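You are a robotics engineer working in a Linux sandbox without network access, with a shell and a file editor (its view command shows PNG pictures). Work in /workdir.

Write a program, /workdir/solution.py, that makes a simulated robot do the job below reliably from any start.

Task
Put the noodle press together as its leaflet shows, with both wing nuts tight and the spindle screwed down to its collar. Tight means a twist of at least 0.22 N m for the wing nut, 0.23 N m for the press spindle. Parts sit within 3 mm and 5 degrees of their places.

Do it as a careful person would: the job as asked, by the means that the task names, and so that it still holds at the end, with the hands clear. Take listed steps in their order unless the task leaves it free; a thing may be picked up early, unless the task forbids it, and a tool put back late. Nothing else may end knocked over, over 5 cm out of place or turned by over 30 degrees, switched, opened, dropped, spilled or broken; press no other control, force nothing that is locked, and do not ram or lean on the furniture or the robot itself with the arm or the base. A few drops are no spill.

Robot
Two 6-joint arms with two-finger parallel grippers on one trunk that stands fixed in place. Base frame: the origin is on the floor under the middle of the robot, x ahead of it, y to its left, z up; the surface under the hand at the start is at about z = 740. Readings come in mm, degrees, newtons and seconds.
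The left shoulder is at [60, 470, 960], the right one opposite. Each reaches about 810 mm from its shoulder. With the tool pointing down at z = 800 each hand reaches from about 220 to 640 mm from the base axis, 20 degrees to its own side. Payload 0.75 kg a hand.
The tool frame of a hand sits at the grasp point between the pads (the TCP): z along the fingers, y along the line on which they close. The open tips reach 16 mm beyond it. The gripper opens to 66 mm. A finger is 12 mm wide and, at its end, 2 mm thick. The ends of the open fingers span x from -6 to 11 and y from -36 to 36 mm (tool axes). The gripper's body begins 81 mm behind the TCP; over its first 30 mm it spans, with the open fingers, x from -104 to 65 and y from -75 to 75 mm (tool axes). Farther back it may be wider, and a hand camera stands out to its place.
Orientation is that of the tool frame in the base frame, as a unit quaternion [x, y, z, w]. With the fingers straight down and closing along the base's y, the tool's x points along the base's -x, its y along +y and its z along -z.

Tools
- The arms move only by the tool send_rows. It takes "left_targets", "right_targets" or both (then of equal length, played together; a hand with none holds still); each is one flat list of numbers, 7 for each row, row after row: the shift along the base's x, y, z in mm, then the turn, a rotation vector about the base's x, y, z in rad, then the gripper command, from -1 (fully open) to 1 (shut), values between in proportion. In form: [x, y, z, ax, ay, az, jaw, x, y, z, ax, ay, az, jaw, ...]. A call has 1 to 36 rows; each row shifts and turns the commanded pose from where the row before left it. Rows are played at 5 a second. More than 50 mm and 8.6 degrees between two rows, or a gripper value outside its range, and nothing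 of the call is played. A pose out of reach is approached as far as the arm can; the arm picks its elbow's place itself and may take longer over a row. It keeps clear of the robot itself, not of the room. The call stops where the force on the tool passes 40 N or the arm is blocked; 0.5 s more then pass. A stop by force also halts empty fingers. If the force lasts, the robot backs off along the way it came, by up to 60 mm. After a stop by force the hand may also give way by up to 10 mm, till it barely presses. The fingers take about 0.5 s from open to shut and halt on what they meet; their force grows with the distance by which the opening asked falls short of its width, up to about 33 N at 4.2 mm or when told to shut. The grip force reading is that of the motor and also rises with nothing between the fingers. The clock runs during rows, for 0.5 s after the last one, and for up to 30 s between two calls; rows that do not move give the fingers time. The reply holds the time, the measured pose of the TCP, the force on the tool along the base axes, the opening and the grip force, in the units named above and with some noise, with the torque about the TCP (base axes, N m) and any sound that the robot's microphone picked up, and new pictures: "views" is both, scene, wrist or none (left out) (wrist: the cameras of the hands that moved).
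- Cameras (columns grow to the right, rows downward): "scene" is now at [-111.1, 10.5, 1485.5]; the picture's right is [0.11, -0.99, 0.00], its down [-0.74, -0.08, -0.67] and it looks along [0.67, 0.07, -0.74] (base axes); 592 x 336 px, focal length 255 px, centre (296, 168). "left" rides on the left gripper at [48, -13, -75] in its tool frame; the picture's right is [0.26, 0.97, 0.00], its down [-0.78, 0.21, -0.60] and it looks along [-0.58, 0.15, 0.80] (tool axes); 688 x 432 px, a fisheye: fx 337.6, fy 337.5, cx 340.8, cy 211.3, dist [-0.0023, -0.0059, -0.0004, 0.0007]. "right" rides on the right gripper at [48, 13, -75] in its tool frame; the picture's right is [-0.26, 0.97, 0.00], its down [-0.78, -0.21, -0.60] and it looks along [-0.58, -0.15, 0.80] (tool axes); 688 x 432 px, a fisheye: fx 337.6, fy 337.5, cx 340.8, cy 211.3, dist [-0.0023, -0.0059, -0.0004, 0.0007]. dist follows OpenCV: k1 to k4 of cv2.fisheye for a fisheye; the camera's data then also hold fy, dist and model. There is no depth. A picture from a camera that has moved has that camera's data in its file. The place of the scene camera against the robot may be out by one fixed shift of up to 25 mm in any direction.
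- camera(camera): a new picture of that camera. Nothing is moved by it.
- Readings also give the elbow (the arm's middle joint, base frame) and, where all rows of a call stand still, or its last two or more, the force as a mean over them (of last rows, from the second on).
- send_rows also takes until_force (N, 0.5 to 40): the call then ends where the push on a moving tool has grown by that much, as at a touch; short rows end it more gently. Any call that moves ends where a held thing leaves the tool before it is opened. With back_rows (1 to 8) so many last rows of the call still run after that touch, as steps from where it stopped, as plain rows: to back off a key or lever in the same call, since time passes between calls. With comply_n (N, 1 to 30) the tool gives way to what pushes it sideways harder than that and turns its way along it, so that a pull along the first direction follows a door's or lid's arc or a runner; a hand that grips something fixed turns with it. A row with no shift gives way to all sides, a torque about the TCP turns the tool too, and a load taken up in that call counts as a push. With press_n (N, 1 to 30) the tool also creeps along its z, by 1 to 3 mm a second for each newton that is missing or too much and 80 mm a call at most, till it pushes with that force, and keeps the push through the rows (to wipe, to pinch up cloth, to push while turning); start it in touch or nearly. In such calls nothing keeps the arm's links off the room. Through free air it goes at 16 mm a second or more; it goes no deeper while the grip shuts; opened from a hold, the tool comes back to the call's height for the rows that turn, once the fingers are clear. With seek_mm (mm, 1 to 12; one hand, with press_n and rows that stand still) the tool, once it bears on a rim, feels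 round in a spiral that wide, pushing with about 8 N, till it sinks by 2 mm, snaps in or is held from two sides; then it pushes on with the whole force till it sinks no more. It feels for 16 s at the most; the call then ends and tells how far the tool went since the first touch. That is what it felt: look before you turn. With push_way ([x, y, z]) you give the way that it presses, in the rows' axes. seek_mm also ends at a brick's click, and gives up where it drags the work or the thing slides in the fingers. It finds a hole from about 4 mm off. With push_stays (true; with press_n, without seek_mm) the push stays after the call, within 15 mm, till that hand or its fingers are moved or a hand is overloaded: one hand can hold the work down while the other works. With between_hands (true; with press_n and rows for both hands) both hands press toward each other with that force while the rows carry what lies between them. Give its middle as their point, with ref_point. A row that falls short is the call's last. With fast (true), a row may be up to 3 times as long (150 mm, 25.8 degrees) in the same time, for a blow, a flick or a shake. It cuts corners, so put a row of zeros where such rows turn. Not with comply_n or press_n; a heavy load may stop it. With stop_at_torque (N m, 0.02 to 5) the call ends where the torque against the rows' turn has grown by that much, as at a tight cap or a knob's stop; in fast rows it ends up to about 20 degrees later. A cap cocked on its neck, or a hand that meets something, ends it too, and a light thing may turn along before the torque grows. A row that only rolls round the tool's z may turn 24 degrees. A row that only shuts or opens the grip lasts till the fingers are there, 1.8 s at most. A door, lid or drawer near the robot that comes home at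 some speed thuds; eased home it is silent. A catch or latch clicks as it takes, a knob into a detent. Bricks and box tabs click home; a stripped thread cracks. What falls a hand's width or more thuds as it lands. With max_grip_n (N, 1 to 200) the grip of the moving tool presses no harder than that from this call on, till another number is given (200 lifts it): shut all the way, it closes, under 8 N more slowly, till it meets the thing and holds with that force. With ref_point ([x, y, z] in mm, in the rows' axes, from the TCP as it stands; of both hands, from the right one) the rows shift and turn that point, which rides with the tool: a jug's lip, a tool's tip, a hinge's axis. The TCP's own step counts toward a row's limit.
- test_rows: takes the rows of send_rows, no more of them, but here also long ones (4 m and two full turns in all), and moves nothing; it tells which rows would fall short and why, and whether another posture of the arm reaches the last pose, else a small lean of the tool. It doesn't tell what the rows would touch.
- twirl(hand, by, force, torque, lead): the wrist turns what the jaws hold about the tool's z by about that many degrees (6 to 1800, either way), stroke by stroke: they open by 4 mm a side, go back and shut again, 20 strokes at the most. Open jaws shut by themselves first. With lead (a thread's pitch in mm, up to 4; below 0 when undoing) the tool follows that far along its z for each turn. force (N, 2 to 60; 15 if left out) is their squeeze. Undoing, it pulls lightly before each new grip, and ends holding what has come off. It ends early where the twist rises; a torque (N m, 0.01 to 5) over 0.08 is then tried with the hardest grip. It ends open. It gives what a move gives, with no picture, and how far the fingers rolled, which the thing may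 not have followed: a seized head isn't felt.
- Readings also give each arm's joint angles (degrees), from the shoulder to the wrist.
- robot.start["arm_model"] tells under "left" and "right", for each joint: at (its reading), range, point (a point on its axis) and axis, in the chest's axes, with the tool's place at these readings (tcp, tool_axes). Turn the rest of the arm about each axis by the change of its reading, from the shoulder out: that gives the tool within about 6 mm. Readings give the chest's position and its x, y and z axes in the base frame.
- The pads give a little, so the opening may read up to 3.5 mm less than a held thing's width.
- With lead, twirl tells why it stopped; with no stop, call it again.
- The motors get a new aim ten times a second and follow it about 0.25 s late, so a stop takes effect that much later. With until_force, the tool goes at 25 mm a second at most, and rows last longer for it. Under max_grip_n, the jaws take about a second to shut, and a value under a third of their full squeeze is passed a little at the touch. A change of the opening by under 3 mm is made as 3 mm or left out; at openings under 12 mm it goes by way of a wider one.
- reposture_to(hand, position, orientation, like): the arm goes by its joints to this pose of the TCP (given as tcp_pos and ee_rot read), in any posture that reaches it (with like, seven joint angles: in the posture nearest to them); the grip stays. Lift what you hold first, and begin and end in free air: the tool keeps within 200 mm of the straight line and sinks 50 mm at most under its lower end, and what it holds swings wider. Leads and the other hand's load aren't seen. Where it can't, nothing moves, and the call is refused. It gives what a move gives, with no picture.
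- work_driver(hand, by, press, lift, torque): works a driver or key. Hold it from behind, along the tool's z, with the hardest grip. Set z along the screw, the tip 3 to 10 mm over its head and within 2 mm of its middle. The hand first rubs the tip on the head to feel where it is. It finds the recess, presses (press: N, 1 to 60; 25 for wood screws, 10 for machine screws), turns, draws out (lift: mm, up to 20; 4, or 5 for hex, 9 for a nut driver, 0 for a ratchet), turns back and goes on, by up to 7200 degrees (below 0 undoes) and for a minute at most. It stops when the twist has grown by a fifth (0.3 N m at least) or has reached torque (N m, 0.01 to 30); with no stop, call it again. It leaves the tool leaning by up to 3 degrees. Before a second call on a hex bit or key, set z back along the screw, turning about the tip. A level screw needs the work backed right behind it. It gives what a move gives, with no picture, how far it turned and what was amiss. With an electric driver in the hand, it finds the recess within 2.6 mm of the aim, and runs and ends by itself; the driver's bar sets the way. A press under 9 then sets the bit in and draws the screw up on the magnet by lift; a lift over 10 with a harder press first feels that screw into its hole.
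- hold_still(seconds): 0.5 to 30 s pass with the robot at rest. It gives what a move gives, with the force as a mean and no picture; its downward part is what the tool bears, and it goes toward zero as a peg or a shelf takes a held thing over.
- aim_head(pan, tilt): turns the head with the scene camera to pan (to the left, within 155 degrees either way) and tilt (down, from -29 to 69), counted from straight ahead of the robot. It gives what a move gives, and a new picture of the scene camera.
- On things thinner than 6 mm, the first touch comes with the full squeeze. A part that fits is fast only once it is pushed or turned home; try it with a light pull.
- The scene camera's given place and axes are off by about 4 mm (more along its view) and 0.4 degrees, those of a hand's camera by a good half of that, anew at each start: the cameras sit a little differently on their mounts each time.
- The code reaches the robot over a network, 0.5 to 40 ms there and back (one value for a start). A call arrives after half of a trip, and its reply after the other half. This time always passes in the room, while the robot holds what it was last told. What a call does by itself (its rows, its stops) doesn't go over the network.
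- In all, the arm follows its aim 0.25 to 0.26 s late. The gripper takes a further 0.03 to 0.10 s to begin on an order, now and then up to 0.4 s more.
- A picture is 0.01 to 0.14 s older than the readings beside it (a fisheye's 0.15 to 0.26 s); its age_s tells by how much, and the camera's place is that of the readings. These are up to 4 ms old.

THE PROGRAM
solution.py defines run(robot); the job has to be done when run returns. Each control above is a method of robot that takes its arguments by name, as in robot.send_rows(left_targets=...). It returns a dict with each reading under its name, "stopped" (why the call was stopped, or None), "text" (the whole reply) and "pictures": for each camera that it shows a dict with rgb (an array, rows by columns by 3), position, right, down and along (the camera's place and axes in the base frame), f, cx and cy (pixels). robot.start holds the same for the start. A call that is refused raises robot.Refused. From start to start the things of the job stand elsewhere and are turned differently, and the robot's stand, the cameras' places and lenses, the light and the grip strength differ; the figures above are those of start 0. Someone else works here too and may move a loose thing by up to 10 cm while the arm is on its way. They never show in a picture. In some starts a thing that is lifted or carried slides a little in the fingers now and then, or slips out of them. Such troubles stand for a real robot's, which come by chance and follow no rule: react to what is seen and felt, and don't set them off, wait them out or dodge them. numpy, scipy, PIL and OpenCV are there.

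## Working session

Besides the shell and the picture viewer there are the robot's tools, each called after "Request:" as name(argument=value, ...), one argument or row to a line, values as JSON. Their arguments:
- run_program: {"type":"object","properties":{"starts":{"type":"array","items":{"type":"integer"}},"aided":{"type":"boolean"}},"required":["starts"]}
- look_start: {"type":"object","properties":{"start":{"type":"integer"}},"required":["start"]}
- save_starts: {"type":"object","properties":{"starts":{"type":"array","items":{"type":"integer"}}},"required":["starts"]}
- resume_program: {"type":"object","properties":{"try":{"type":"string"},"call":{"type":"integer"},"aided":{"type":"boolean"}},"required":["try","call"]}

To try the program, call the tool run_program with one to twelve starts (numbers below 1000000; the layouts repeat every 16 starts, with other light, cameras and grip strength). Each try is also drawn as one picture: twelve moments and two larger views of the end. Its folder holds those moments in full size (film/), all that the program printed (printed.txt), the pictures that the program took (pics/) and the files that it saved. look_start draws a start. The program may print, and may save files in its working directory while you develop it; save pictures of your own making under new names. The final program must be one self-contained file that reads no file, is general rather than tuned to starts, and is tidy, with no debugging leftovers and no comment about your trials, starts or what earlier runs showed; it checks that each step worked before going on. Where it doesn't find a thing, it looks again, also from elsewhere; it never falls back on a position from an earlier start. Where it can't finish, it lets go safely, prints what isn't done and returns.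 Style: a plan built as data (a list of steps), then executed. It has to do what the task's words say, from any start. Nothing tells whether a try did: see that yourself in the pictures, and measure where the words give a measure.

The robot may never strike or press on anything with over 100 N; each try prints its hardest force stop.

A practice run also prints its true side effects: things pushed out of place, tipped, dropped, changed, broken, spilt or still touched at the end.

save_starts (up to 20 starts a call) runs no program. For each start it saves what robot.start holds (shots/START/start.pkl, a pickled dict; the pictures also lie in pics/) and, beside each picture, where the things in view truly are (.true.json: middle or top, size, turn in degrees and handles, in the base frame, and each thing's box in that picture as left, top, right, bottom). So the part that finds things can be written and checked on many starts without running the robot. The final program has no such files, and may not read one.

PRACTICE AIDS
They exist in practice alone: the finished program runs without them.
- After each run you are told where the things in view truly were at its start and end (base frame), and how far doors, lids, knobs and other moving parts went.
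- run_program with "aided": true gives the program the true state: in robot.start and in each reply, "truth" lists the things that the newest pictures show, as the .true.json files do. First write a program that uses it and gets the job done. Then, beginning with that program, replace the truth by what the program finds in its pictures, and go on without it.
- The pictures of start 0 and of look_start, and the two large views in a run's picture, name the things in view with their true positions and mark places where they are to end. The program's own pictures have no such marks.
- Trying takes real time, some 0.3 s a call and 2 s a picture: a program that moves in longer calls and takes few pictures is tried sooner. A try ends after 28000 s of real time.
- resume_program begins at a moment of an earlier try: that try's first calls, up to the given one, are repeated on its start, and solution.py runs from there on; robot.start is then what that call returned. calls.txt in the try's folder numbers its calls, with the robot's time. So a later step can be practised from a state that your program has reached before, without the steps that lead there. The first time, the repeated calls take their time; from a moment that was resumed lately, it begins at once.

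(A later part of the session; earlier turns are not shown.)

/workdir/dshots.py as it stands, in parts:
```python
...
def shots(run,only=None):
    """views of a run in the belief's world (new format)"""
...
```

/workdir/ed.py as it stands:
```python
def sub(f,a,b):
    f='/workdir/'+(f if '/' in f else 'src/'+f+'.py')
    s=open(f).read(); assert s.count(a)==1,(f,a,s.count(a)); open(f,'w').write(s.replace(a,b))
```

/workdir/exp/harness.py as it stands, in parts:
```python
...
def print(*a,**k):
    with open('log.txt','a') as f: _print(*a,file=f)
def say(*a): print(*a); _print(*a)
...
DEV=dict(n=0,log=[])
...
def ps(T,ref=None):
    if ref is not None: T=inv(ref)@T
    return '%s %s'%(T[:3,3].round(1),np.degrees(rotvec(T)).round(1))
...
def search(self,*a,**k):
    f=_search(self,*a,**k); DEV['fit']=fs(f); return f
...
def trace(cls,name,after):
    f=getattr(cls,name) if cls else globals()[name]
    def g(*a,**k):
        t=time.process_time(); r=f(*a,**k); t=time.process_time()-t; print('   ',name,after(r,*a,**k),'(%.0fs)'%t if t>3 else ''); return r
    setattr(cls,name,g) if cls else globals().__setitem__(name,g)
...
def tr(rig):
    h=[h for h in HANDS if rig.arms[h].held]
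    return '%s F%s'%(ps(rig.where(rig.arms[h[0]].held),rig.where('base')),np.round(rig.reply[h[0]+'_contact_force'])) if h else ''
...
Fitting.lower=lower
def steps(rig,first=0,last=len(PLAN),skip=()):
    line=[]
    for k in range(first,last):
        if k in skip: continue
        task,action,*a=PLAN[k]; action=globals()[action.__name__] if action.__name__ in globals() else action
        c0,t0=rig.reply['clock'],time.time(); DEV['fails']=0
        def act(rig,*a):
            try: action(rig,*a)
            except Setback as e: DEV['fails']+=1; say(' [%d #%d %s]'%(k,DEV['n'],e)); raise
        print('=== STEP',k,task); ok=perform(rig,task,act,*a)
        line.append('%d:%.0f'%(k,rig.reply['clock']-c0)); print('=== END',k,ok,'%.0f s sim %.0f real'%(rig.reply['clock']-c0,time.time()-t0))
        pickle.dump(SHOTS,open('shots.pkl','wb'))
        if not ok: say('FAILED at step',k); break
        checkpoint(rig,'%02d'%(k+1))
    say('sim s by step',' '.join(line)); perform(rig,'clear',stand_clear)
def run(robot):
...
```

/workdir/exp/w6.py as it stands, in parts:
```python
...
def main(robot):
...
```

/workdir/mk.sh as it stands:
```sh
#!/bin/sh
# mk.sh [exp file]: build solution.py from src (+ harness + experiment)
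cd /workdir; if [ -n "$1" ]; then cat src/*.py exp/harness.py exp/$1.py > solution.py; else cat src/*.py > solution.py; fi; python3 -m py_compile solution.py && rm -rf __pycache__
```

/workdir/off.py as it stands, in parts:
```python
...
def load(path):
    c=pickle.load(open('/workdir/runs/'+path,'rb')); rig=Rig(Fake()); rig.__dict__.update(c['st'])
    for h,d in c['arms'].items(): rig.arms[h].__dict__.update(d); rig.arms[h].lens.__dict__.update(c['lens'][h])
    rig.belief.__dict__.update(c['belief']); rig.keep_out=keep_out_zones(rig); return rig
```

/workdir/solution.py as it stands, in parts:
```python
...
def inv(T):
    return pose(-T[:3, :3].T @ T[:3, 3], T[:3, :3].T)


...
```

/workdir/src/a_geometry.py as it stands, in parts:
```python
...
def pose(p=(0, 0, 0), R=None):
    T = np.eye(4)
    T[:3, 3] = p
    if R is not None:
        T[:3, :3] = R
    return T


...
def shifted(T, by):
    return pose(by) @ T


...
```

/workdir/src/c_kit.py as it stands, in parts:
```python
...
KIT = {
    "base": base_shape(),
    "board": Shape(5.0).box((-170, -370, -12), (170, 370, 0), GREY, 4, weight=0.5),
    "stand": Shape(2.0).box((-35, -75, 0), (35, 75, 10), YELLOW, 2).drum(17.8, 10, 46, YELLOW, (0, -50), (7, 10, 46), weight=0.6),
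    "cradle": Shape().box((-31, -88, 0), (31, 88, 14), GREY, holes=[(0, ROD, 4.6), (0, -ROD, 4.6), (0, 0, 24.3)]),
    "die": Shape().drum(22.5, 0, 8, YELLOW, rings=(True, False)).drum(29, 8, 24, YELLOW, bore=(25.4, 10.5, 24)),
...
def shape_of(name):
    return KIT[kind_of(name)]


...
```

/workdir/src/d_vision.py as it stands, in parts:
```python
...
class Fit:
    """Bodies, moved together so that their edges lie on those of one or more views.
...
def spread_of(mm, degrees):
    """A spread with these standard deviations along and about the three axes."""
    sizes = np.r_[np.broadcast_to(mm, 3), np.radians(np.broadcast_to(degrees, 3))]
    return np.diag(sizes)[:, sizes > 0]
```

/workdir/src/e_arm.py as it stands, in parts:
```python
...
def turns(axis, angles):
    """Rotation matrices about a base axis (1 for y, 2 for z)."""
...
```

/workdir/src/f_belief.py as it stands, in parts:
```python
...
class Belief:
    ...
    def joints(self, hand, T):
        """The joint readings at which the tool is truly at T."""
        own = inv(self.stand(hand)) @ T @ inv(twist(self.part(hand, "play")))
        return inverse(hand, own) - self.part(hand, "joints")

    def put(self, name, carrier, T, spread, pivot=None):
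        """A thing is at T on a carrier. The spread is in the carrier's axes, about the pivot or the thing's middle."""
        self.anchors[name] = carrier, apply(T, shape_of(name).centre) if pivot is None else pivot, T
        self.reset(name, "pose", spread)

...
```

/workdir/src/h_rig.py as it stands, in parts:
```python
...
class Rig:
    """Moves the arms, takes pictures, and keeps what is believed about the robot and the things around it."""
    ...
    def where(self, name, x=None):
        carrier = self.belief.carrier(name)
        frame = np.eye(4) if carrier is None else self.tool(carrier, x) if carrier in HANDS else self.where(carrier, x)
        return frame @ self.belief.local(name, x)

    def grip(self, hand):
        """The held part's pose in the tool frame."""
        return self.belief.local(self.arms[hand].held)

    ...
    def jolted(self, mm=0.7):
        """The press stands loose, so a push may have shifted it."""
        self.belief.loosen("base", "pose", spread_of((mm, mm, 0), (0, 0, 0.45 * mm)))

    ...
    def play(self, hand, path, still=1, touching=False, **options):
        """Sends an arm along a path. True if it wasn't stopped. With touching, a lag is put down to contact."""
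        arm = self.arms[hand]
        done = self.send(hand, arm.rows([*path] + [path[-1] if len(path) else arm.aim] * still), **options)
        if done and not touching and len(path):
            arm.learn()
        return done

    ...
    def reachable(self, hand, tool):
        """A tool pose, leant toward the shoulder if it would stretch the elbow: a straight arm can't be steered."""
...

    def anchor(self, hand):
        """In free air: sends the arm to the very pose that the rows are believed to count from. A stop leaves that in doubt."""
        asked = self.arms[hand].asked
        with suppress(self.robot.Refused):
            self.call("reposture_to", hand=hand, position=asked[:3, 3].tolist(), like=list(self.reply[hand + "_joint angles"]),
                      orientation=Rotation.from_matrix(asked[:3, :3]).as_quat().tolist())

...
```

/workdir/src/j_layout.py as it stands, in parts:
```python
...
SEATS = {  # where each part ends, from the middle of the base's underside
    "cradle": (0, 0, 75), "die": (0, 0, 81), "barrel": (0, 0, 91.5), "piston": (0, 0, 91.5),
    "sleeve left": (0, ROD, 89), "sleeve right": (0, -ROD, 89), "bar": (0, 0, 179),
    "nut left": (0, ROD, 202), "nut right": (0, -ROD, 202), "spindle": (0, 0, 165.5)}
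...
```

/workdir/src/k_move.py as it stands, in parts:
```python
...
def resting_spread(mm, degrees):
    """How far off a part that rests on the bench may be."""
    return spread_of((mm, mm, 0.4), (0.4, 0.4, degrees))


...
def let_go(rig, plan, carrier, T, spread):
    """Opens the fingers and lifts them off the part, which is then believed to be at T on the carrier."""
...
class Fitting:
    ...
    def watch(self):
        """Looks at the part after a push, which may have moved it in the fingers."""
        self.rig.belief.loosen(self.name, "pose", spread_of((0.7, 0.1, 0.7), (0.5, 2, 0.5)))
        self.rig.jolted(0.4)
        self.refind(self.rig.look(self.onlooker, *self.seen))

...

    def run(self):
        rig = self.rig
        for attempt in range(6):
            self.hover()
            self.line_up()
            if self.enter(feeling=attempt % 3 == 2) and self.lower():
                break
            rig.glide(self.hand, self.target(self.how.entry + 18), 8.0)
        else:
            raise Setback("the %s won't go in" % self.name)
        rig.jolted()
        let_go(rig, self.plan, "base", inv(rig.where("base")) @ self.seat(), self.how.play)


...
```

```bash
cd /workdir && sed -n '/=== STEP 11 /,/=== END 11 /p' runs/050_start93/log.txt | sed -n '/approach/,$p' | grep -v "^      roll True" | cut -c1-170 | head -60
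```

```text
    approach left tilt 20 roll -150.4 tq -0.06 w34 tool [-9.1  7.7 30.5] F[-2.  2.  1.] 
    engage True roll -150.4 tq 0.02 w24 tool [0.6 1.6 3.6] F[ 7. -7.  2.] h9.0 
    engage True roll -124.9 tq 0.06 w24 tool [-0.6 -0.2 -1.5] F[-7.  5. -2.] h9.0 
    engage True roll -124.9 tq 0.09 w24 tool [ 2.3  0.8 -3.7] F[ 7. -7.  2.] h9.0 
    engage True roll -125.0 tq 0.06 w24 tool [ 1.3  2.2 -4.6] F[ 9. -9.  6.] h9.0 
    engage True roll -124.7 tq -0.05 w23 tool [0.6 2.1 1.2] F[-0.  2. -0.] h9.0 
 #659 send_rows STOPPED stopped in row 3 (left hand): the held thing left the tool; the commanded pose is now the measured one []
    engage True roll -124.8 tq -0.00 w23 tool [-0.7  1.2  0.1] F[ 5. -4.  1.] h9.0 
 #667 send_rows STOPPED stopped in row 4 (left hand): the held thing left the tool; the commanded pose is now the measured one []
      roll False roll 85.3 tq -0.11 w24 tool [ 0.7  1.9 -4.1] F[ 1. -2.  1.]
    engage True roll 67.1 tq 0.03 w20 tool [1.3 2.7 1.4] F[1. 0. 2.] h3.5 
 #698 look left | base 0.72/134 z0.5 | board 0.63/26 z0.9
 #701 look left | base 0.58/26 z0.4 | board 0.64/43 z0.4
    seen_in_seat nut right [ 0.   0.  -5.3] [-0. -0. 58.] at[507  20 960] t0 err[ 0.4 -0.  -2.1] y58 t0 
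 #705 look left | base 0.54/73 z0.7 | nut right 0.19/33 z0.5 NO at[507  20 960] t0 err[ 0.4 -0.1 -2.1] y58 t0
    settle 1.1|15 2.5|4 1.9|-3 0.7|1
    approach left tilt 20 roll -104.9 tq -0.05 w34 tool [-7.8  8.8 31.8] F[-9. 10. -3.] 
    engage True roll -105.0 tq 0.10 w24 tool [ 1.2 -0.9  4.8] F[-1.  0. -2.] h9.0 
    engage True roll -125.3 tq 0.04 w24 tool [-1.3 -2.2 -0.8] F[  8. -10.   2.] h9.0 
 #728 look left | base 0.69/136 z0.7 | board 0.69/31 z0.9
    seen_in_seat nut right [ 0.   0.  -6.7] [  0.   -0.  116.7] at[507  20 959] t0 err[ 0.4  0.1 -1.4] y116 t0 
 #732 look left | base 0.30/8 z0.5 NO | nut right 0.37/59 z0.3 at[507  20 958] t0 err[ 0.4  0.1 -1.5] y116 t0
    settle 2.2|13 3.8|-7 1.5|-1 0.8|2
    approach left tilt 20 roll 20.1 tq -0.02 w34 tool [-7.6  8.5 32.8] F[ 2. -2.  2.] 
    engage True roll 20.1 tq -0.02 w24 tool [ 0.4 -0.1  5.7] F[-3.  4. -2.] h9.0 
    engage False roll 47.2 tq -0.11 w21 tool [0.3 0.3 9.2] F[-9. 12. -3.] h3.5 
    engage True roll 47.2 tq 0.03 w24 tool [ 0.8 -0.3  0.7] F[10. -8.  2.] h9.0 
    engage True roll -124.9 tq -0.04 w24 tool [-1.4 -1.4 -4.6] F[ 10. -10.   1.] h9.0 
    engage True roll -125.2 tq 0.06 w24 tool [-0.8  0.2 -0.6] F[ 2. -2. -1.] h9.0 
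    engage True roll -124.8 tq -0.05 w24 tool [-1.5  1.   3.2] F[-8.  8. -3.] h9.0 
    engage True roll -125.2 tq 0.03 w24 tool [-1.3  1.1 -1.2] F[ 1. -1. -0.] h9.0 
 #784 look left | base 0.66/129 z0.4 | board 0.64/28 z0.6
 #787 look left | base 0.49/34 z0.7 | board 0.66/45 z0.7
    seen_in_seat nut right [-0.  -0.  -9.3] [ -0.    0.  110.3] at[507  20 956] t0 err[ 0.4  0.2 -2. ] y111 t0 
 #790 look left | base 0.29/9 z0.3 NO | nut right 0.36/50 z0.2 at[507  20 956] t0 err[ 0.5  0.2 -2. ] y111 t0
    settle 1.4|12 2.2|-3 0.5|0
    approach left tilt 20 roll 25.1 tq -0.09 w34 tool [-8.2  8.6 31.3] F[-9.  9. -2.] 
    engage True roll 25.0 tq 0.01 w24 tool [1.4 0.8 6.1] F[ 4. -5.  2.] h9.0 
    engage True roll 52.0 tq -0.08 w21 tool [0.8 0.5 1.7] F[ 9. -9.  4.] h3.5 
    engage True roll 39.9 tq 0.04 w21 tool [ 1.2 -0.9  6.9] F[ 6. -5.  2.] h3.5 
    engage False roll 23.8 tq 0.05 w21 tool [ 0.6 -0.5 11.6] F[-6.  7. -2.] h3.5 
    engage True roll 23.8 tq 0.04 w24 tool [ 1.6 -1.9  5.3] F[ 8. -7.  2.] h9.0 
 #813 send_rows STOPPED stopped in row 5 (left hand): the torque grew by the amount asked; the commanded pose is now the measured one []
      roll False roll 90.4 tq -0.06 w24 tool [-1.5 -0.8 -0.8] F[ 8. -6.  5.]
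    engage False roll 71.6 tq 0.09 w22 tool [ 0.4 -1.8 11.8] F[-6.  5.  2.] h3.5 
 #823 look left | base 0.69/140 z0.5 | board 0.67/31 z0.7
    seen_in_seat nut right [ 0.  -0.  -8.9] [ 0.  -0.  91.8] at[508  20 956] t0 err[ 0.7  0.3 -1.7] y91 t0 
 #827 look left | base 0.50/85 z0.5 | nut right 0.38/58 z1.1 at[507  20 956] t0 err[ 0.3  0.2 -1.9] y91 t0
    settle 2.8|5 1.5|-3 1.3|-0
    approach left tilt 20 roll -135.4 tq -0.03 w34 tool [-8.7  9.  30.6] F[-1.  1.  1.] 
    engage True roll -135.5 tq 0.01 w23 tool [ 0.7 -0.8 -4.6] F[ 0. -1. -2.] h9.0 
    engage True roll -107.6 tq 0.08 w21 tool [ 0.  -1.4  3.2] F[-9.  9. -4.] h3.5 
 #835 send_rows STOPPED stopped in row 1 (left hand): the held thing left the tool; the commanded pose is now the measured one []
      roll False roll -106.3 tq -0.04 w21 tool [ 0.2 -1.4  3.8] F[ 7. -9.  6.]
    engage True roll -122.4 tq 0.00 w21 tool [ 0.3 -1.4  1.9] F[-6.  6. -4.] h3.5 
    engage True roll -132.3 tq -0.12 w21 tool [ 0.4 -2.6  8.6] F[ 1. -2.  3.] h3.5 
 #878 look left | base 0.65/132 z0.4 | board 0.68/32 z0.5
 #881 look left | base 0.53/29 z0.6 | board 0.66/45 z0.7
    seen_in_seat nut right [-0.   0.  -9.1] [-0.   0.  79.5] at[508  20 956] t0 err[ 0.5  0.3 -1.8] y80 t0 
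=== END 11 True 722 s sim 1047 real
```

```bash
cd /workdir && sed -n '22,62p' src/c_kit.py | cut -c1-220; cat > t28.py <<'E'
import pickle,glob,sys,numpy as np
for f in sorted(glob.glob('runs/0*/log.pkl')):
    if f[5:8] not in sys.argv[1:]: continue
    L=pickle.load(open(f,'rb')); last={}
    for n,nm,a,r in L:
        for t in r.get('truth') or []: last[t['name']]=t
    if last['press spindle']['centre'][2]<900: continue
    b=np.array(last['press base']['centre'])[:2]
    print(f[5:-8],last['press base']['yaw'],*['%s%s t%s'%(k.split()[-1],(np.array(last[k]['centre'])[:2]-b).round(1).tolist(),last[k]['tilt']) for k in ('cradle plate','noodle die','press barrel','piston','cross bar')])
E
python3 t28.py 039 040 043 050
```

```text
        faces = [np.c_[side * outline[:, 0], np.full(5, y), outline[:, 1]] for y in (2, -2)]
        shape.hull(np.vstack(faces), YELLOW)
        for face in faces:
            for a, b in zip(face, face[1:]):
                shape.line(a, b)
        for a, b in zip(faces[0][1:4], faces[1][1:4]):
            shape.line(a, b)
    return shape


KIT = {
    "base": base_shape(),
    "board": Shape(5.0).box((-170, -370, -12), (170, 370, 0), GREY, 4, weight=0.5),
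    "stand": Shape(2.0).box((-35, -75, 0), (35, 75, 10), YELLOW, 2).drum(17.8, 10, 46, YELLOW, (0, -50), (7, 10, 46), weight=0.6),
    "cradle": Shape().box((-31, -88, 0), (31, 88, 14), GREY, holes=[(0, ROD, 4.6), (0, -ROD, 4.6), (0, 0, 24.3)]),
    "die": Shape().drum(22.5, 0, 8, YELLOW, rings=(True, False)).drum(29, 8, 24, YELLOW, bore=(25.4, 10.5, 24)),
    "barrel": Shape().drum(24.4, 0, 75, GREY, bore=(21.8, 0, 75)),
    "piston": Shape().drum(20.4, 0, 57.5, WHITE),
    "sleeve": Shape().drum(10.7, 0, 90, BLACK, bore=(5.1, 0, 90)),
    "bar": Shape().box((-16, -88, 0), (16, 88, 16), RED, holes=[(0, ROD, 4.5), (0, -ROD, 4.5), (0, 0, 6)]),
    "nut": nut_shape(),
    "spindle": Shape().box((-8, -34, 64.5), (8, 34, 82), YELLOW, 5).drum(10.3, 36.8, 43, GREY).drum(5.4, 0, 64.5, GREY, rings=(True, False)),
}


def kind_of(name):
    return name.split()[0]


def shape_of(name):
    return KIT[kind_of(name)]


def finger_shape(side):
    """A finger, with the inner edge of its tip in the plane y = 0 of the tool frame."""
    shape, mirror = Shape(0.5), np.array([1, side, 1])
    tip = np.array([(-1.34, 0, 16.3), (8.35, 0, 16.4), (8.35, 2.3, 16.4), (-1.34, 2.3, 16.3)]) * mirror
    knuckle = np.array([(-21.5, 5.6, -39), (19.7, 5.6, -39), (19.7, 25.6, -39), (-21.5, 22, -39)]) * mirror
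    shape.hull(np.vstack([tip, knuckle]), BLACK)
    shape.hull(np.array([(x, y, z) for x in (-22, 25) for y, z in ((4, -39), (30, -39), (0, -81), (35, -81))]) * mirror, BLACK)
    shape.line(tip[0], tip[1], margin=1.5)
039_start35 -90.0 plate[1.0, 0.0] t0 die[2.0, -1.0] t0 barrel[1.0, -2.0] t0 piston[0.0, -2.0] t0 bar[-1.0, 1.0] t0
039_start38 -90.0 plate[0.0, 0.0] t0 die[0.0, 0.0] t0 barrel[0.0, -1.0] t0 piston[0.0, 0.0] t0 bar[0.0, -1.0] t0
039_start40 -90.0 plate[0.0, 1.0] t0 die[1.0, 1.0] t0 barrel[1.0, 0.0] t0 piston[1.0, 0.0] t0 bar[0.0, 0.0] t0
039_start44 -90.0 plate[1.0, -1.0] t0 die[0.0, 0.0] t0 barrel[-1.0, 0.0] t0 piston[0.0, 0.0] t0 bar[-1.0, 0.0] t0
039_start47 -90.0 plate[1.0, -1.0] t0 die[1.0, -1.0] t0 barrel[1.0, -1.0] t0 piston[2.0, -2.0] t0 bar[0.0, 0.0] t0
040_start32 -89.0 plate[1.0, 0.0] t0 die[0.0, 1.0] t0 barrel[-1.0, 0.0] t0 piston[-2.0, 0.0] t0 bar[-1.0, 0.0] t0
040_start52 -90.0 plate[1.0, -1.0] t0 die[1.0, -1.0] t0 barrel[2.0, -2.0] t0 piston[1.0, -2.0] t0 bar[0.0, 0.0] t0
040_start55 -90.0 plate[-1.0, -1.0] t0 die[-1.0, -2.0] t0 barrel[-2.0, -1.0] t0 piston[-3.0, -1.0] t0 bar[0.0, 1.0] t0
040_start61 -89.0 plate[0.0, -1.0] t0 die[-1.0, 0.0] t0 barrel[-2.0, 1.0] t0 piston[-1.0, 0.0] t0 bar[0.0, -1.0] t0
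043_start70 -100.0 plate[0.0, 0.0] t0 die[0.0, 0.0] t0 barrel[0.0, 0.0] t0 piston[0.0, 1.0] t0 bar[0.0, 0.0] t0
043_start74 -90.0 plate[0.0, 0.0] t0 die[1.0, 0.0] t0 barrel[2.0, 0.0] t0 piston[1.0, 0.0] t0 bar[0.0, 1.0] t0
050_start82 -90.0 plate[0.0, 0.0] t0 die[0.0, -1.0] t0 barrel[-1.0, 0.0] t0 piston[-2.0, 0.0] t0 bar[-1.0, 0.0] t0
050_start86 -90.0 plate[-1.0, -1.0] t0 die[0.0, -2.0] t0 barrel[1.0, -2.0] t0 piston[2.0, -2.0] t0 bar[-1.0, 0.0] t0
050_start89 -90.0 plate[-1.0, 0.0] t0 die[-1.0, 1.0] t0 barrel[-3.0, 0.0] t0 piston[-2.0, 1.0] t0 bar[0.0, 0.0] t0
050_start93 -90.0 plate[-1.0, 0.0] t0 die[-3.0, 2.0] t0 barrel[-1.0, 1.0] t0 piston[-2.0, 0.0] t0 bar[0.0, 1.0] t0
050_start94 -90.0 plate[0.0, -1.0] t0 die[1.0, -2.0] t0 barrel[1.0, -1.0] t0 piston[1.0, -1.0] t0 bar[0.0, 0.0] t0
```

```bash
cd /workdir && cat > t28.py <<'E'
import pickle,glob,sys,re,numpy as np
K=('cradle plate','noodle die','press barrel','piston')
for f in sorted(glob.glob('runs/0*/log.pkl')):
    if f[5:8] not in sys.argv[1:]: continue
    L=pickle.load(open(f,'rb')); cp={int(a):int(b) for a,b in re.findall(r'CHECKPOINT (\d+) call (\d+)',open(f[:-3]+'txt').read())}
    if 13 not in cp: continue
    def mean(k,a,b):
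        D=set()
        for n,nm,_,r in L:
            T={t['name']:t for t in r.get('truth') or []}
            if a<=n<=b and k in T and 'press base' in T: D.add((*T[k]['centre'][:2],*T['press base']['centre'][:2]))
        D=np.array(list(D)); return (D[:,:2]-D[:,2:]).mean(0) if len(D) else np.full(2,np.nan)
    s=f[5:8]+f[14:-8]
    for i,k in enumerate(K):
        e,l=mean(k,cp[4+i]-1,cp[4+i]+12),mean(k,cp[12],9999); s+=' | %s %s>%s %.1f'%(k.split()[-1][:3],e.round(0).astype(int).tolist(),l.round(1).tolist(),np.hypot(*l))
    print(s.replace(', ',','))
E
python3 t28.py 039 040 043 050; cat runs/050_start93/printed.txt | tail -5; ls runs/050_start93 | grep -v "^ov\|^cp"; python3 -c "
import pickle
L=pickle.load(open('runs/050_start93/log.pkl','rb'))
for n,nm,a,r in L[::-1]:
    if r.get('truth'):
        print([t for t in r['truth'] if t['name'] in ('noodle die','piston','press base')]); break"
```

```text
03935 | pla [1,0]>[0.5,0.0] 0.5 | die [2,1]>[2.0,-1.0] 2.2 | bar [2,-2]>[1.0,-1.5] 1.8 | pis [0,-2]>[0.0,-2.0] 2.0
03938 | pla [0,0]>[0.0,0.0] 0.0 | die [0,1]>[0.0,0.0] 0.0 | bar [0,-1]>[0.0,-1.0] 1.0 | pis [0,0]>[0.5,0.0] 0.5
03940 | pla [0,1]>[0.0,1.0] 1.0 | die [0,1]>[1.0,1.0] 1.4 | bar [2,0]>[1.0,0.0] 1.0 | pis [1,0]>[0.5,0.0] 0.5
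03944 | pla [1,-1]>[1.0,-1.0] 1.4 | die [2,-2]>[0.0,0.0] 0.0 | bar [-1,0]>[-1.0,0.0] 1.0 | pis [0,0]>[0.0,0.0] 0.0
03947 | pla [1,-1]>[1.0,-1.0] 1.4 | die [1,-2]>[1.0,-1.0] 1.4 | bar [1,-1]>[1.5,-1.0] 1.8 | pis [2,-2]>[2.0,-2.0] 2.8
04032 | pla [1,-1]>[1.0,0.0] 1.0 | die [1,0]>[0.0,1.0] 1.0 | bar [0,0]>[-1.0,0.0] 1.0 | pis [-2,0]>[-2.0,0.0] 2.0
04052 | pla [1,-1]>[1.0,-1.0] 1.4 | die [1,-1]>[1.0,-1.5] 1.8 | bar [1,-2]>[2.0,-2.0] 2.8 | pis [1,-2]>[1.0,-2.0] 2.2
04055 | pla [1,-1]>[-1.0,-1.0] 1.4 | die [2,-1]>[-1.0,-2.0] 2.2 | bar [0,-3]>[-2.0,-1.0] 2.2 | pis [-3,-1]>[-3.0,-1.0] 3.2
04061 | pla [0,0]>[0.0,-1.0] 1.0 | die [0,0]>[-1.0,0.0] 1.0 | bar [-1,1]>[-1.3,0.7] 1.5 | pis [-1,0]>[-1.0,0.0] 1.0
04370 | pla [0,0]>[0.0,0.5] 0.5 | die [0,0]>[0.0,0.5] 0.5 | bar [0,1]>[0.0,0.7] 0.7 | pis [0,1]>[0.0,1.5] 1.5
04374 | pla [0,0]>[-0.5,0.0] 0.5 | die [0,1]>[0.5,0.0] 0.5 | bar [1,0]>[1.5,0.0] 1.5 | pis [0,0]>[0.5,0.0] 0.5
05082 | pla [0,-1]>[0.0,-0.5] 0.5 | die [1,-2]>[0.0,-1.0] 1.0 | bar [-1,-1]>[-1.0,-0.5] 1.1 | pis [-2,-1]>[-2.0,0.0] 2.0
05086 | pla [-1,-1]>[-1.0,-1.0] 1.4 | die [-1,0]>[0.0,-2.0] 2.0 | bar [1,0]>[1.0,-2.0] 2.2 | pis [2,-2]>[2.0,-2.0] 2.8
05089 | pla [-1,0]>[-1.0,0.0] 1.0 | die [0,0]>[-1.0,1.0] 1.4 | bar [0,-1]>[-3.0,0.0] 3.0 | pis [-2,1]>[-2.0,1.0] 2.2
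05093 | pla [1,-1]>[-1.0,0.0] 1.0 | die [2,-1]>[-2.3,1.7] 2.9 | bar [-3,2]>[-1.0,1.0] 1.4 | pis [-1,0]>[-2.0,0.0] 2.0
05094 | pla [1,-1]>[0.0,-1.0] 1.0 | die [0,-1]>[1.0,-2.0] 2.2 | bar [1,-2]>[1.0,-1.5] 1.8 | pis [2,-1]>[1.0,-1.0] 1.4
sim s by step 0:23 1:191 2:0 3:132 4:105 5:131 6:187 7:175 8:141 9:96 10:375 11:722 12:473
real 3709 s, cpu 240, calls 1059, 493 MB
calls.txt
film
film.png
log.pkl
log.txt
pics
printed.txt
shots.pkl
solution.py
[{'name': 'noodle die', 'centre': [504.0, 92.0, 845.0], 'size': [58.0, 58.0, 24.0], 'yaw': -81.0, 'tilt': 0, 'foot_top_z': [833.0, 857.0]}, {'name': 'piston', 'centre': [505.0, 90.0, 872.0], 'size': [41.0, 41.0, 58.0], 'yaw': -55.0, 'tilt': 0, 'foot_top_z': [843.0, 901.0]}]
```

```bash
cd /workdir && sed -n '62,76p' src/i_grasps.py | cut -c1-200; cat > t29.py <<'E'
"""final offsets of the stack, by vision"""
import sys,re
exec(open('dshots.py').read())
for f in sorted(glob.glob('runs/0*/log.txt')):
    if f[5:8] not in sys.argv[1:]: continue
    cp={int(a):int(b) for a,b in re.findall(r'CHECKPOINT (\d+) call (\d+)',open(f).read())}
    if 13 not in cp: continue
    V=list(shots(f[5:-8],range(cp[9],9999)).values()); V=[v for v in V if v.owner!='scene']
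    s=f[5:8]+f[14:-8]
    for name in ('cradle','die','barrel','piston'):
        I=np.zeros((2,2)); b=np.zeros(2); k=0
        for v in V:
            B=v.things['base']; T=B@pose(SEATS[name])
            if np.linalg.norm(v.pose[:3,3]-T[:3,3])>330: continue
            ft=Fit([v],[(KIT[name],T)],T,spread_of((3,3,0),0),[(shape_of(m),P) for m,P in v.things.items() if m!=name]).search()
            if ft.share>0.4 and ft.support>15: I+=ft.information; b+=ft.information@ft.z; k+=1
        o=3*np.linalg.solve(I+np.eye(2),b); s+=' | %s %d %s %.1f'%(name[:3],k,o.round(1),np.hypot(*o))
    print(s)
E
time python3 t29.py 039 040 043 050
```

```text
    "piston": dict(grasps=[pinches([(0, 0, 52, 0)], 41, 58, range(0, 91, 10)),
                           pinches([(0, 0, z, 0.3) for z in (8, 29)], 41, 58, range(60, 181, 10), fits=False),
                           pinches([(9, 0, 28.8, 1.5)], 57.5, 66, [0], Z, -X, False)],
                   turns=24, entry=75, elevations=(18, 58), shows=0.33, slack=0.6, falls=(36, 42), rests=[ON_SIDE]),
    "sleeve": dict(grasps=[pinches([(0, 0, 76, 0), (0, 0, 60, 0.2)], 21.4, 38, range(0, 91, 10))],
                   turns=24, entry=121, elevations=(10, 30), shows=0.45, slack=0.6, falls=(0, 30), length=90, rests=[ON_SIDE]),
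    "bar": dict(grasps=[pinches([(0, y, 12, (y / 50) ** 2) for y in range(-45, 46, 15)], 32, 50, range(0, 56, 5)),
                        *(pinches([(7, 0, 8, 0)], 16, 30, range(0, 56, 5), closing, -X, False) for closing in (Z, -Z))],
                turns=2, entry=31, start=7, elevations=(10, 25), shows=0.38, slack=0.3, span=ROD, topples=[rot(Y, 50)], sink=2.5),
    "nut": dict(grasps=[pinches([(0, y, 16, 0.1 * abs(y) + abs(roll) / 40) for y in (-8.5, -6, -2, 2, 6, 8.5)], 39, 52,
                                range(0, 151, 5 + abs(roll) // 5), rot(Z, roll) @ X) for roll in (-10, 0, 10)],
                turns=2, entry=8, start=7.5, elevations=(12, 20), shows=0.32, slack=0.3, falls=(0, 2), rests=[ON_SIDE], sink=7),
    "spindle": dict(grasps=[pinches([(0, y, 73, abs(y) / 50) for y in (-15, 0, 15)], 16, 34, range(0, 56, 5)),
                            pinches([(x, 0, 39.5, 1) for x in (-3, 3)], 20.6, 36, range(55, 131, 5), Y)],
                    turns=2, entry=29.5, elevations=(25, 20), shows=0.32, slack=0.3, falls=(0, 10), rests=[rot(Y, 91)]),
03935 | cra 38 [ 0.2 -0.3] 0.4 | die 13 [ 1.6 -1.5] 2.1 | bar 22 [ 0.3 -2.1] 2.1 | pis 0 [0. 0.] 0.0
03938 | cra 45 [-1.2 -0.2] 1.2 | die 11 [-0.7  0.6] 0.9 | bar 39 [-0.3 -0.2] 0.3 | pis 2 [-3.8  0. ] 3.8
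03940 | cra 42 [-0.1  1.3] 1.3 | die 18 [0.9 0.8] 1.2 | bar 34 [0.5 0.2] 0.5 | pis 1 [-1.9 -2.2] 2.9
03944 | cra 41 [ 1. -1.] 1.5 | die 19 [-0.6 -0.2] 0.6 | bar 33 [-2.3 -0.1] 2.3 | pis 7 [-1.5  1.3] 1.9
03947 | cra 36 [ 1.  -1.7] 2.0 | die 17 [ 0. -1.] 1.0 | bar 29 [ 0.2 -1.4] 1.5 | pis 1 [-1.4 -1.2] 1.8
04032 | cra 39 [ 1.1 -1.6] 2.0 | die 14 [-0.2  0.4] 0.5 | bar 29 [-2.3 -0. ] 2.3 | pis 5 [-5.8 -0.1] 5.8
04052 | cra 32 [ 0.6 -1.6] 1.7 | die 17 [ 1.6 -1. ] 1.8 | bar 31 [ 1.  -1.7] 1.9 | pis 0 [0. 0.] 0.0
04055 | cra 43 [-1.3 -0.7] 1.5 | die 5 [-0.9 -1.9] 2.1 | bar 43 [-2.8 -1. ] 3.0 | pis 1 [-5.8  0. ] 5.8
04061 | cra 41 [ 1.1 -0.4] 1.2 | die 18 [-0.5  0.4] 0.7 | bar 35 [-1.7  0.5] 1.7 | pis 2 [2.7 9.3] 9.6
04370 | cra 57 [-0.3  0.2] 0.4 | die 27 [-0.7  0.4] 0.8 | bar 48 [-0.6  0.6] 0.8 | pis 2 [3.8 2.6] 4.6
04374 | cra 71 [-0.7 -0.5] 0.8 | die 27 [-0.2  0.3] 0.4 | bar 58 [ 0.6 -0.1] 0.6 | pis 1 [-0.1 -3.6] 3.6
05082 | cra 43 [ 0.1 -0.9] 0.9 | die 13 [-0.8 -0.5] 1.0 | bar 28 [-1.2 -0.7] 1.4 | pis 0 [0. 0.] 0.0
05086 | cra 44 [-1.2 -1.5] 1.9 | die 21 [-0.5 -0.7] 0.8 | bar 37 [ 0.6 -1.2] 1.3 | pis 0 [0. 0.] 0.0
05089 | cra 35 [-1.3  0.2] 1.3 | die 16 [-1.7  1.1] 2.0 | bar 27 [-2.9  0.4] 2.9 | pis 0 [0. 0.] 0.0
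05093 | cra 45 [-2.2 -0.1] 2.2 | die 8 [-2.1  2.3] 3.2 | bar 32 [-1.9  0.6] 2.0 | pis 0 [0. 0.] 0.0
05094 | cra 37 [-0.6 -0.4] 0.7 | die 12 [ 0.1 -1.7] 1.7 | bar 32 [ 0.3 -1.1] 1.1 | pis 1 [-2.3 -0.8] 2.4
real	2m15.753s
user	3m45.713s
sys	0m2.753s
```

```bash
cd /workdir && python3 - <<'E'
from ed import sub
sub('h_rig','''    def anchor(self, hand):''','''    def swirl(self, hand, goal, radius):
        """Takes the tool round a pose in three ever smaller circles."""
        goal = self.reachable(hand, goal)
        spiral = np.linspace(radius, 0, 35)[:, None] * turns(2, np.arange(35) * np.pi / 6)[:, :, 0]
        self.play(hand, self.belief.joints(hand, np.array([shifted(goal, offset) for offset in spiral])))

    def anchor(self, hand):''')
sub('k_move','''    def run(self):
        rig = self.rig
        for attempt''','''    def centre(self):
        """Swirls the part round the press's axis. That draws all that lies loose under it to the middle of its play."""
        rig = self.rig
        for count in range(3):
            place = rig.where("base") @ self.end
            if count and np.hypot(*(rig.where(self.name) - place)[:2, 3]) < 0.7:
                break
            rig.swirl(self.hand, shifted(place, (self.plan.fall + 2) * Z) @ inv(rig.grip(self.hand)), 3.5)
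            rig.belief.put(self.support, "base", pose(SEATS[self.support]), resting_spread(1, 0.3))
            self.watch()

    def run(self):
        rig = self.rig
        for attempt''')
sub('k_move','''        rig.jolted()
        let_go(rig, self.plan, "base"''','''        if self.name in ("barrel", "piston"):
            self.centre()
        rig.jolted()
        let_go(rig, self.plan, "base"''')
s=open('exp/harness.py').read()
s=s.replace('''def steps(rig''','''def stack(rig):
    for t in DEV.get('truth',[]): DEV.setdefault('last',{})[t['name']]=t
    L=DEV.get('last',{})
    return ' '.join('%s%s t%d'%(k.split()[-1][:3],(np.array(L[k]['centre'])-L['press base']['centre'])[:2].astype(int).tolist(),L[k]['tilt']) for k in ('cradle plate','noodle die','press barrel','piston') if k in L and L[k]['centre'][2]>820).replace(', ',',')
trace(Rig,'swirl',lambda r,rig,h,*a:tr(rig))
trace(Fitting,'watch',lambda r,s:stack(s.rig)+' bel '+' '.join(ps(s.rig.where(n),s.rig.where('base')) for n in s.seen))
def steps(rig''',1)
s=s.replace("say('sim s by step',' '.join(line));","say('sim s by step',' '.join(line),stack(rig));")
open('exp/harness.py','w').write(s)
open('exp/stack.py','w').write("def main(robot): steps(Rig(robot),0,7)\n")
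E
./mk.sh stack
```

```text
(no output)
```

Request:
run_program(
  starts=[87,93,89,97,100,107],
  aided=true,
)

```text
start 87: the program ran to its end; ended at 598 s after 187 calls; force stops 0; side effects: none; picture: runs/051_start87/film.png
truly, at the start (base frame, mm): cradle plate middle [392.0, 240.0, 759.0], turned -90.0 degrees; noodle die middle [584.0, 144.0, 764.0], turned 167.0 degrees; press barrel middle [617.0, 234.0, 789.0], turned -153.0 degrees; piston middle [548.0, 274.0, 781.0], turned -177.0 degrees; spacer sleeve middle [577.0, -207.0, 807.0], turned -90.0 degrees; spacer sleeve middle [577.0, -257.0, 807.0], turned -90.0 degrees; cross bar middle [477.0, 216.0, 760.0], turned 82.0 degrees; wing nut middle [478.0, -284.0, 761.0], turned 25.0 degrees; press spindle middle [577.0, -315.0, 803.0], turned 0.0 degrees; press base middle [507.0, -10.0, 857.0], turned -90.0 degrees; noodle press board middle [507.0, -10.0, 746.0], turned -90.0 degrees
truly, at the end (base frame, mm): cradle plate middle [506.0, -10.0, 834.0], turned -90.0 degrees; noodle die middle [507.0, -11.0, 845.0], turned -171.0 degrees; press barrel middle [506.0, -12.0, 881.0], turned -81.0 degrees; piston middle [506.0, -12.0, 872.0], turned -164.0 degrees; spacer sleeve middle [577.0, -207.0, 807.0], turned -90.0 degrees; spacer sleeve middle [577.0, -257.0, 807.0], turned -90.0 degrees; cross bar middle [477.0, 216.0, 760.0], turned 82.0 degrees; wing nut middle [666.0, -105.0, 760.0], turned 85.0 degrees; wing nut middle [481.0, -282.0, 760.0], turned 25.0 degrees; press spindle middle [577.0, -315.0, 803.0], turned 0.0 degrees; drying stand middle [577.0, -265.0, 775.0], turned -90.0 degrees
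sim s by step 0:21 1:114 2:0 3:94 4:111 5:146 6:105 pla[-1,0] t0 die[0,-1] t0 bar[-1,-2] t0 pis[-1,-2] t0
real 868 s, cpu 139, calls 187, 380 MB

start 93: the program ran to its end; ended at 760 s after 233 calls; force stops 0; side effects: none; picture: runs/051_start93/film.png
truly, at the start (base frame, mm): cradle plate middle [392.0, 340.0, 759.0], turned -90.0 degrees; noodle die middle [617.0, 261.0, 764.0], turned -11.0 degrees; press barrel middle [583.0, 398.0, 789.0], turned 29.0 degrees; piston middle [509.0, 497.0, 769.0], turned 48.0 degrees; spacer sleeve middle [577.0, -107.0, 807.0], turned -90.0 degrees; spacer sleeve middle [577.0, -157.0, 807.0], turned -90.0 degrees; cross bar middle [482.0, 340.0, 760.0], turned -90.0 degrees; wing nut middle [629.0, -276.0, 761.0], turned -154.0 degrees; wing nut middle [348.0, -55.0, 761.0], turned -55.0 degrees; press spindle middle [577.0, -215.0, 803.0], turned 0.0 degrees; press base middle [507.0, 90.0, 857.0], turned -90.0 degrees; noodle press board middle [507.0, 90.0, 746.0], turned -90.0 degrees; drying stand middle [577.0, -165.0, 775.0], turned -90.0 degrees
truly, at the end (base frame, mm): cradle plate middle [508.0, 90.0, 834.0], turned 90.0 degrees; noodle die middle [508.0, 89.0, 845.0], turned -68.0 degrees; press barrel middle [509.0, 89.0, 881.0], turned -148.0 degrees; piston middle [510.0, 90.0, 872.0], turned -52.0 degrees; spacer sleeve middle [577.0, -107.0, 807.0], turned -90.0 degrees; spacer sleeve middle [577.0, -157.0, 807.0], turned -90.0 degrees; cross bar middle [482.0, 340.0, 760.0], turned -90.0 degrees; wing nut middle [632.0, -274.0, 760.0], turned -154.0 degrees; wing nut middle [350.0, -58.0, 760.0], turned -55.0 degrees; press spindle middle [577.0, -215.0, 803.0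], turned 0.0 degrees
sim s by step 0:23 1:189 2:0 3:120 4:112 5:127 6:182 pla[1,0] t0 die[1,-1] t0 bar[2,-1] t0 pis[3,0] t0
real 1029 s, cpu 157, calls 233, 493 MB

start 89: the program ran to its end; ended at 620 s after 198 calls; force stops 0; side effects: none; picture: runs/051_start89/film.png
truly, at the start (base frame, mm): cradle plate middle [342.0, 190.0, 759.0], turned -90.0 degrees; noodle die middle [572.0, -161.0, 764.0], turned -166.0 degrees; press barrel middle [572.0, 195.0, 789.0], turned -90.0 degrees; piston middle [495.0, 200.0, 781.0], turned 9.0 degrees; spacer sleeve middle [527.0, -257.0, 807.0], turned -90.0 degrees; spacer sleeve middle [527.0, -307.0, 807.0], turned -90.0 degrees; cross bar middle [432.0, 190.0, 760.0], turned -90.0 degrees; wing nut middle [298.0, 60.0, 761.0], turned -7.0 degrees; wing nut middle [363.0, -236.0, 761.0], turned 85.0 degrees; press spindle middle [527.0, -365.0, 803.0], turned 0.0 degrees; press base middle [457.0, -60.0, 857.0], turned -90.0 degrees; noodle press board middle [457.0, -60.0, 746.0], turned -90.0 degrees; drying stand middle [527.0, -315.0, 775.0], turned -90.0 degrees
truly, at the end (base frame, mm): cradle plate middle [456.0, -60.0, 834.0], turned -90.0 degrees; noodle die middle [456.0, -60.0, 845.0], turned 176.0 degrees; press barrel middle [456.0, -61.0, 881.0], turned -11.0 degrees; piston middle [456.0, -60.0, 872.0], turned 69.0 degrees; spacer sleeve middle [527.0, -257.0, 807.0], turned -90.0 degrees; spacer sleeve middle [527.0, -307.0, 807.0], turned -90.0 degrees; cross bar middle [432.0, 190.0, 760.0], turned -90.0 degrees; wing nut middle [301.0, 59.0, 760.0], turned -7.0 degrees; wing nut middle [364.0, -233.0, 760.0], turned 85.0 degrees; press spindle middle [527.0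, -365.0, 803.0], turned 0.0 degrees; drying stand middle [527.0, -315.0, 775.0], turned -90.0 degrees; staff t-shirt middle [624.0, 472.0, 784.0], its own corners (two of the hem, then the upper outer ends) [[530.0, 464.0, 744.0], [634.0, 491.0, 742.0], [543.0, 343.0, 752.0], [554.0, 532.0, 741.0]], the middle of its top edge [735.0, 440.0, 745.0], 12% lying open; folded staff t-shirt middle [457.0, 731.0, 769.0], turned -89.0 degrees
sim s by step 0:19 1:94 2:0 3:124 4:129 5:142 6:104 pla[-1,0] t0 die[-1,0] t0 bar[-1,-1] t0 pis[-1,0] t0
real 897 s, cpu 146, calls 198, 370 MB

start 97: the program ran to its end; ended at 541 s after 169 calls; force stops 0; side effects: none; picture: runs/051_start97/film.png
truly, at the start (base frame, mm): cradle plate middle [242.0, 340.0, 759.0], turned -90.0 degrees; noodle die middle [419.0, 301.0, 764.0], turned 91.0 degrees; press barrel middle [331.0, 516.0, 765.0], turned -6.0 degrees; piston middle [467.0, 412.0, 781.0], turned 126.0 degrees; spacer sleeve middle [427.0, -107.0, 807.0], turned -90.0 degrees; spacer sleeve middle [427.0, -157.0, 807.0], turned -90.0 degrees; cross bar middle [332.0, 340.0, 760.0], turned -90.0 degrees; wing nut middle [240.0, -21.0, 761.0], turned 90.0 degrees; wing nut middle [329.0, -55.0, 761.0], turned 121.0 degrees; press spindle middle [427.0, -215.0, 803.0], turned 0.0 degrees; staff t-shirt middle [524.0, 623.0, 784.0], its own corners (two of the hem, then the upper outer ends) [[430.0, 614.0, 744.0], [534.0, 642.0, 742.0], [443.0, 493.0, 752.0], [454.0, 682.0, 741.0]], the middle of its top edge [635.0, 590.0, 745.0], 12% lying open; drying stand middle [427.0, -165.0, 775.0], turned -90.0 degrees; noodle press leaflet middle [653.0, 194.0, 873.0], turned -88.0 degrees; press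 base middle [357.0, 90.0, 857.0], turned -90.0 degrees; noodle press board middle [357.0, 90.0, 746.0], turned -90.0 degrees
truly, at the end (base frame, mm): cradle plate middle [358.0, 90.0, 834.0], turned 90.0 degrees; noodle die middle [358.0, 89.0, 845.0], turned -117.0 degrees; press barrel middle [357.0, 89.0, 881.0], turned 166.0 degrees; piston middle [358.0, 89.0, 872.0], turned -130.0 degrees; spacer sleeve middle [427.0, -107.0, 807.0], turned -90.0 degrees; spacer sleeve middle [427.0, -157.0, 807.0], turned -90.0 degrees; cross bar middle [332.0, 340.0, 760.0], turned -90.0 degrees; wing nut middle [240.0, -18.0, 760.0], turned 90.0 degrees; wing nut middle [328.0, -53.0, 760.0], turned 121.0 degrees; press spindle middle [427.0, -215.0, 803.0], turned 0.0 degrees; staff t-shirt middle [524.0, 623.0, 784.0], its own corners (two of the hem, then the upper outer ends) [[430.0, 614.0, 744.0], [534.0, 642.0, 742.0], [443.0, 493.0, 752.0], [454.0, 682.0, 741.0]], the middle of its top edge [635.0, 590.0, 745.0], 12% lying open; drying stand middle [427.0, -165.0, 775.0], turned -90.0 degrees; press base middle [357.0, 90.0, 857.0], turned -90.0 degrees
sim s by step 0:17 1:55 2:0 3:148 4:109 5:103 6:104 pla[1,0] t0 die[1,-1] t0 bar[0,-1] t180 pis[1,-1] t0
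real 792 s, cpu 134, calls 169, 302 MB

start 100: the program ran to its end; ended at 654 s after 195 calls; force stops 0; side effects: none; picture: runs/051_start100/film.png
truly, at the start (base frame, mm): cradle plate middle [276.0, 380.0, 759.0], turned -109.0 degrees; noodle die middle [281.0, 26.0, 764.0], turned -25.0 degrees; press barrel middle [433.0, 449.0, 777.0], turned -57.0 degrees; piston middle [524.0, 381.0, 781.0], turned 132.0 degrees; spacer sleeve middle [477.0, -157.0, 807.0], turned -90.0 degrees; spacer sleeve middle [477.0, -207.0, 807.0], turned -90.0 degrees; cross bar middle [476.0, 264.0, 760.0], turned 158.0 degrees; wing nut middle [389.0, -183.0, 761.0], turned 15.0 degrees; wing nut middle [258.0, -283.0, 761.0], turned -121.0 degrees; press spindle middle [477.0, -265.0, 803.0], turned 0.0 degrees; press base middle [407.0, 40.0, 857.0], turned -90.0 degrees; noodle press board middle [407.0, 40.0, 746.0], turned -90.0 degrees; drying stand middle [477.0, -215.0, 775.0], turned -90.0 degrees
truly, at the end (base frame, mm): cradle plate middle [407.0, 41.0, 834.0], turned 90.0 degrees; noodle die middle [408.0, 40.0, 845.0], turned 166.0 degrees; press barrel middle [408.0, 39.0, 881.0], turned 95.0 degrees; piston middle [408.0, 39.0, 872.0], turned -46.0 degrees; spacer sleeve middle [477.0, -157.0, 807.0], turned -90.0 degrees; spacer sleeve middle [477.0, -207.0, 807.0], turned -90.0 degrees; cross bar middle [476.0, 264.0, 760.0], turned 158.0 degrees; wing nut middle [392.0, -182.0, 760.0], turned 16.0 degrees; wing nut middle [259.0, -281.0, 760.0], turned -121.0 degrees; press spindle middle [477.0, -265.0, 803.0], turned 0.0 degrees; drying stand middle [477.0, -215.0, 775.0], turned -90.0 degrees; staff t-shirt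 middle [574.0, 572.0, 784.0], its own corners (two of the hem, then the upper outer ends) [[480.0, 564.0, 744.0], [585.0, 591.0, 742.0], [494.0, 443.0, 752.0], [504.0, 632.0, 741.0]], the middle of its top edge [685.0, 540.0, 745.0], 12% lying open
 [4 #79 the die has slipped out of the fingers]
sim s by step 0:19 1:42 2:0 3:158 4:171 5:142 6:116 pla[0,1] t0 die[1,0] t0 bar[1,-1] t0 pis[1,-1] t0
real 866 s, cpu 129, calls 195, 329 MB

start 107: the program ran to its end; ended at 611 s after 199 calls; force stops 0; side effects: none; picture: runs/051_start107/film.png
truly, at the start (base frame, mm): cradle plate middle [323.0, 373.0, 759.0], turned 95.0 degrees; noodle die middle [304.0, 92.0, 764.0], turned -161.0 degrees; press barrel middle [568.0, 408.0, 789.0], turned -42.0 degrees; piston middle [397.0, 515.0, 760.0], turned -176.0 degrees; spacer sleeve middle [527.0, -107.0, 807.0], turned -90.0 degrees; spacer sleeve middle [527.0, -157.0, 807.0], turned -90.0 degrees; cross bar middle [432.0, 340.0, 760.0], turned -90.0 degrees; wing nut middle [427.0, -45.0, 761.0], turned 176.0 degrees; wing nut middle [281.0, -47.0, 750.0], turned 60.0 degrees; press spindle middle [527.0, -215.0, 803.0], turned 0.0 degrees; press base middle [457.0, 90.0, 857.0], turned -90.0 degrees; noodle press board middle [457.0, 90.0, 746.0], turned -90.0 degrees; drying stand middle [527.0, -165.0, 775.0], turned -90.0 degrees; noodle press leaflet middle [757.0, 39.0, 873.0], turned -86.0 degrees; staff t-shirt middle [624.0, 623.0, 784.0], its own corners (two of the hem, then the upper outer ends) [[530.0, 614.0, 744.0], [634.0, 642.0, 742.0], [543.0, 493.0, 752.0], [554.0, 682.0, 741.0]], the middle of its top edge [735.0, 590.0, 745.0], 12% lying open
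truly, at the end (base frame, mm): cradle plate middle [458.0, 89.0, 834.0], turned -90.0 degrees; noodle die middle [458.0, 89.0, 845.0], turned -161.0 degrees; press barrel middle [457.0, 88.0, 881.0], turned 109.0 degrees; piston middle [457.0, 88.0, 872.0], turned -18.0 degrees; spacer sleeve middle [527.0, -107.0, 807.0], turned -90.0 degrees; spacer sleeve middle [527.0, -157.0, 807.0], turned -90.0 degrees; cross bar middle [432.0, 340.0, 760.0], turned -90.0 degrees; wing nut middle [424.0, -45.0, 760.0], turned 176.0 degrees; wing nut middle [281.0, -47.0, 750.0], turned 61.0 degrees; press spindle middle [527.0, -215.0, 803.0], turned 0.0 degrees; drying stand middle [527.0, -165.0, 775.0], turned -90.0 degrees
sim s by step 0:19 1:93 2:0 3:131 4:103 5:101 6:157 pla[1,-1] t0 die[1,-1] t0 bar[0,-2] t0 pis[0,-2] t0
real 852 s, cpu 128, calls 199, 379 MB
```

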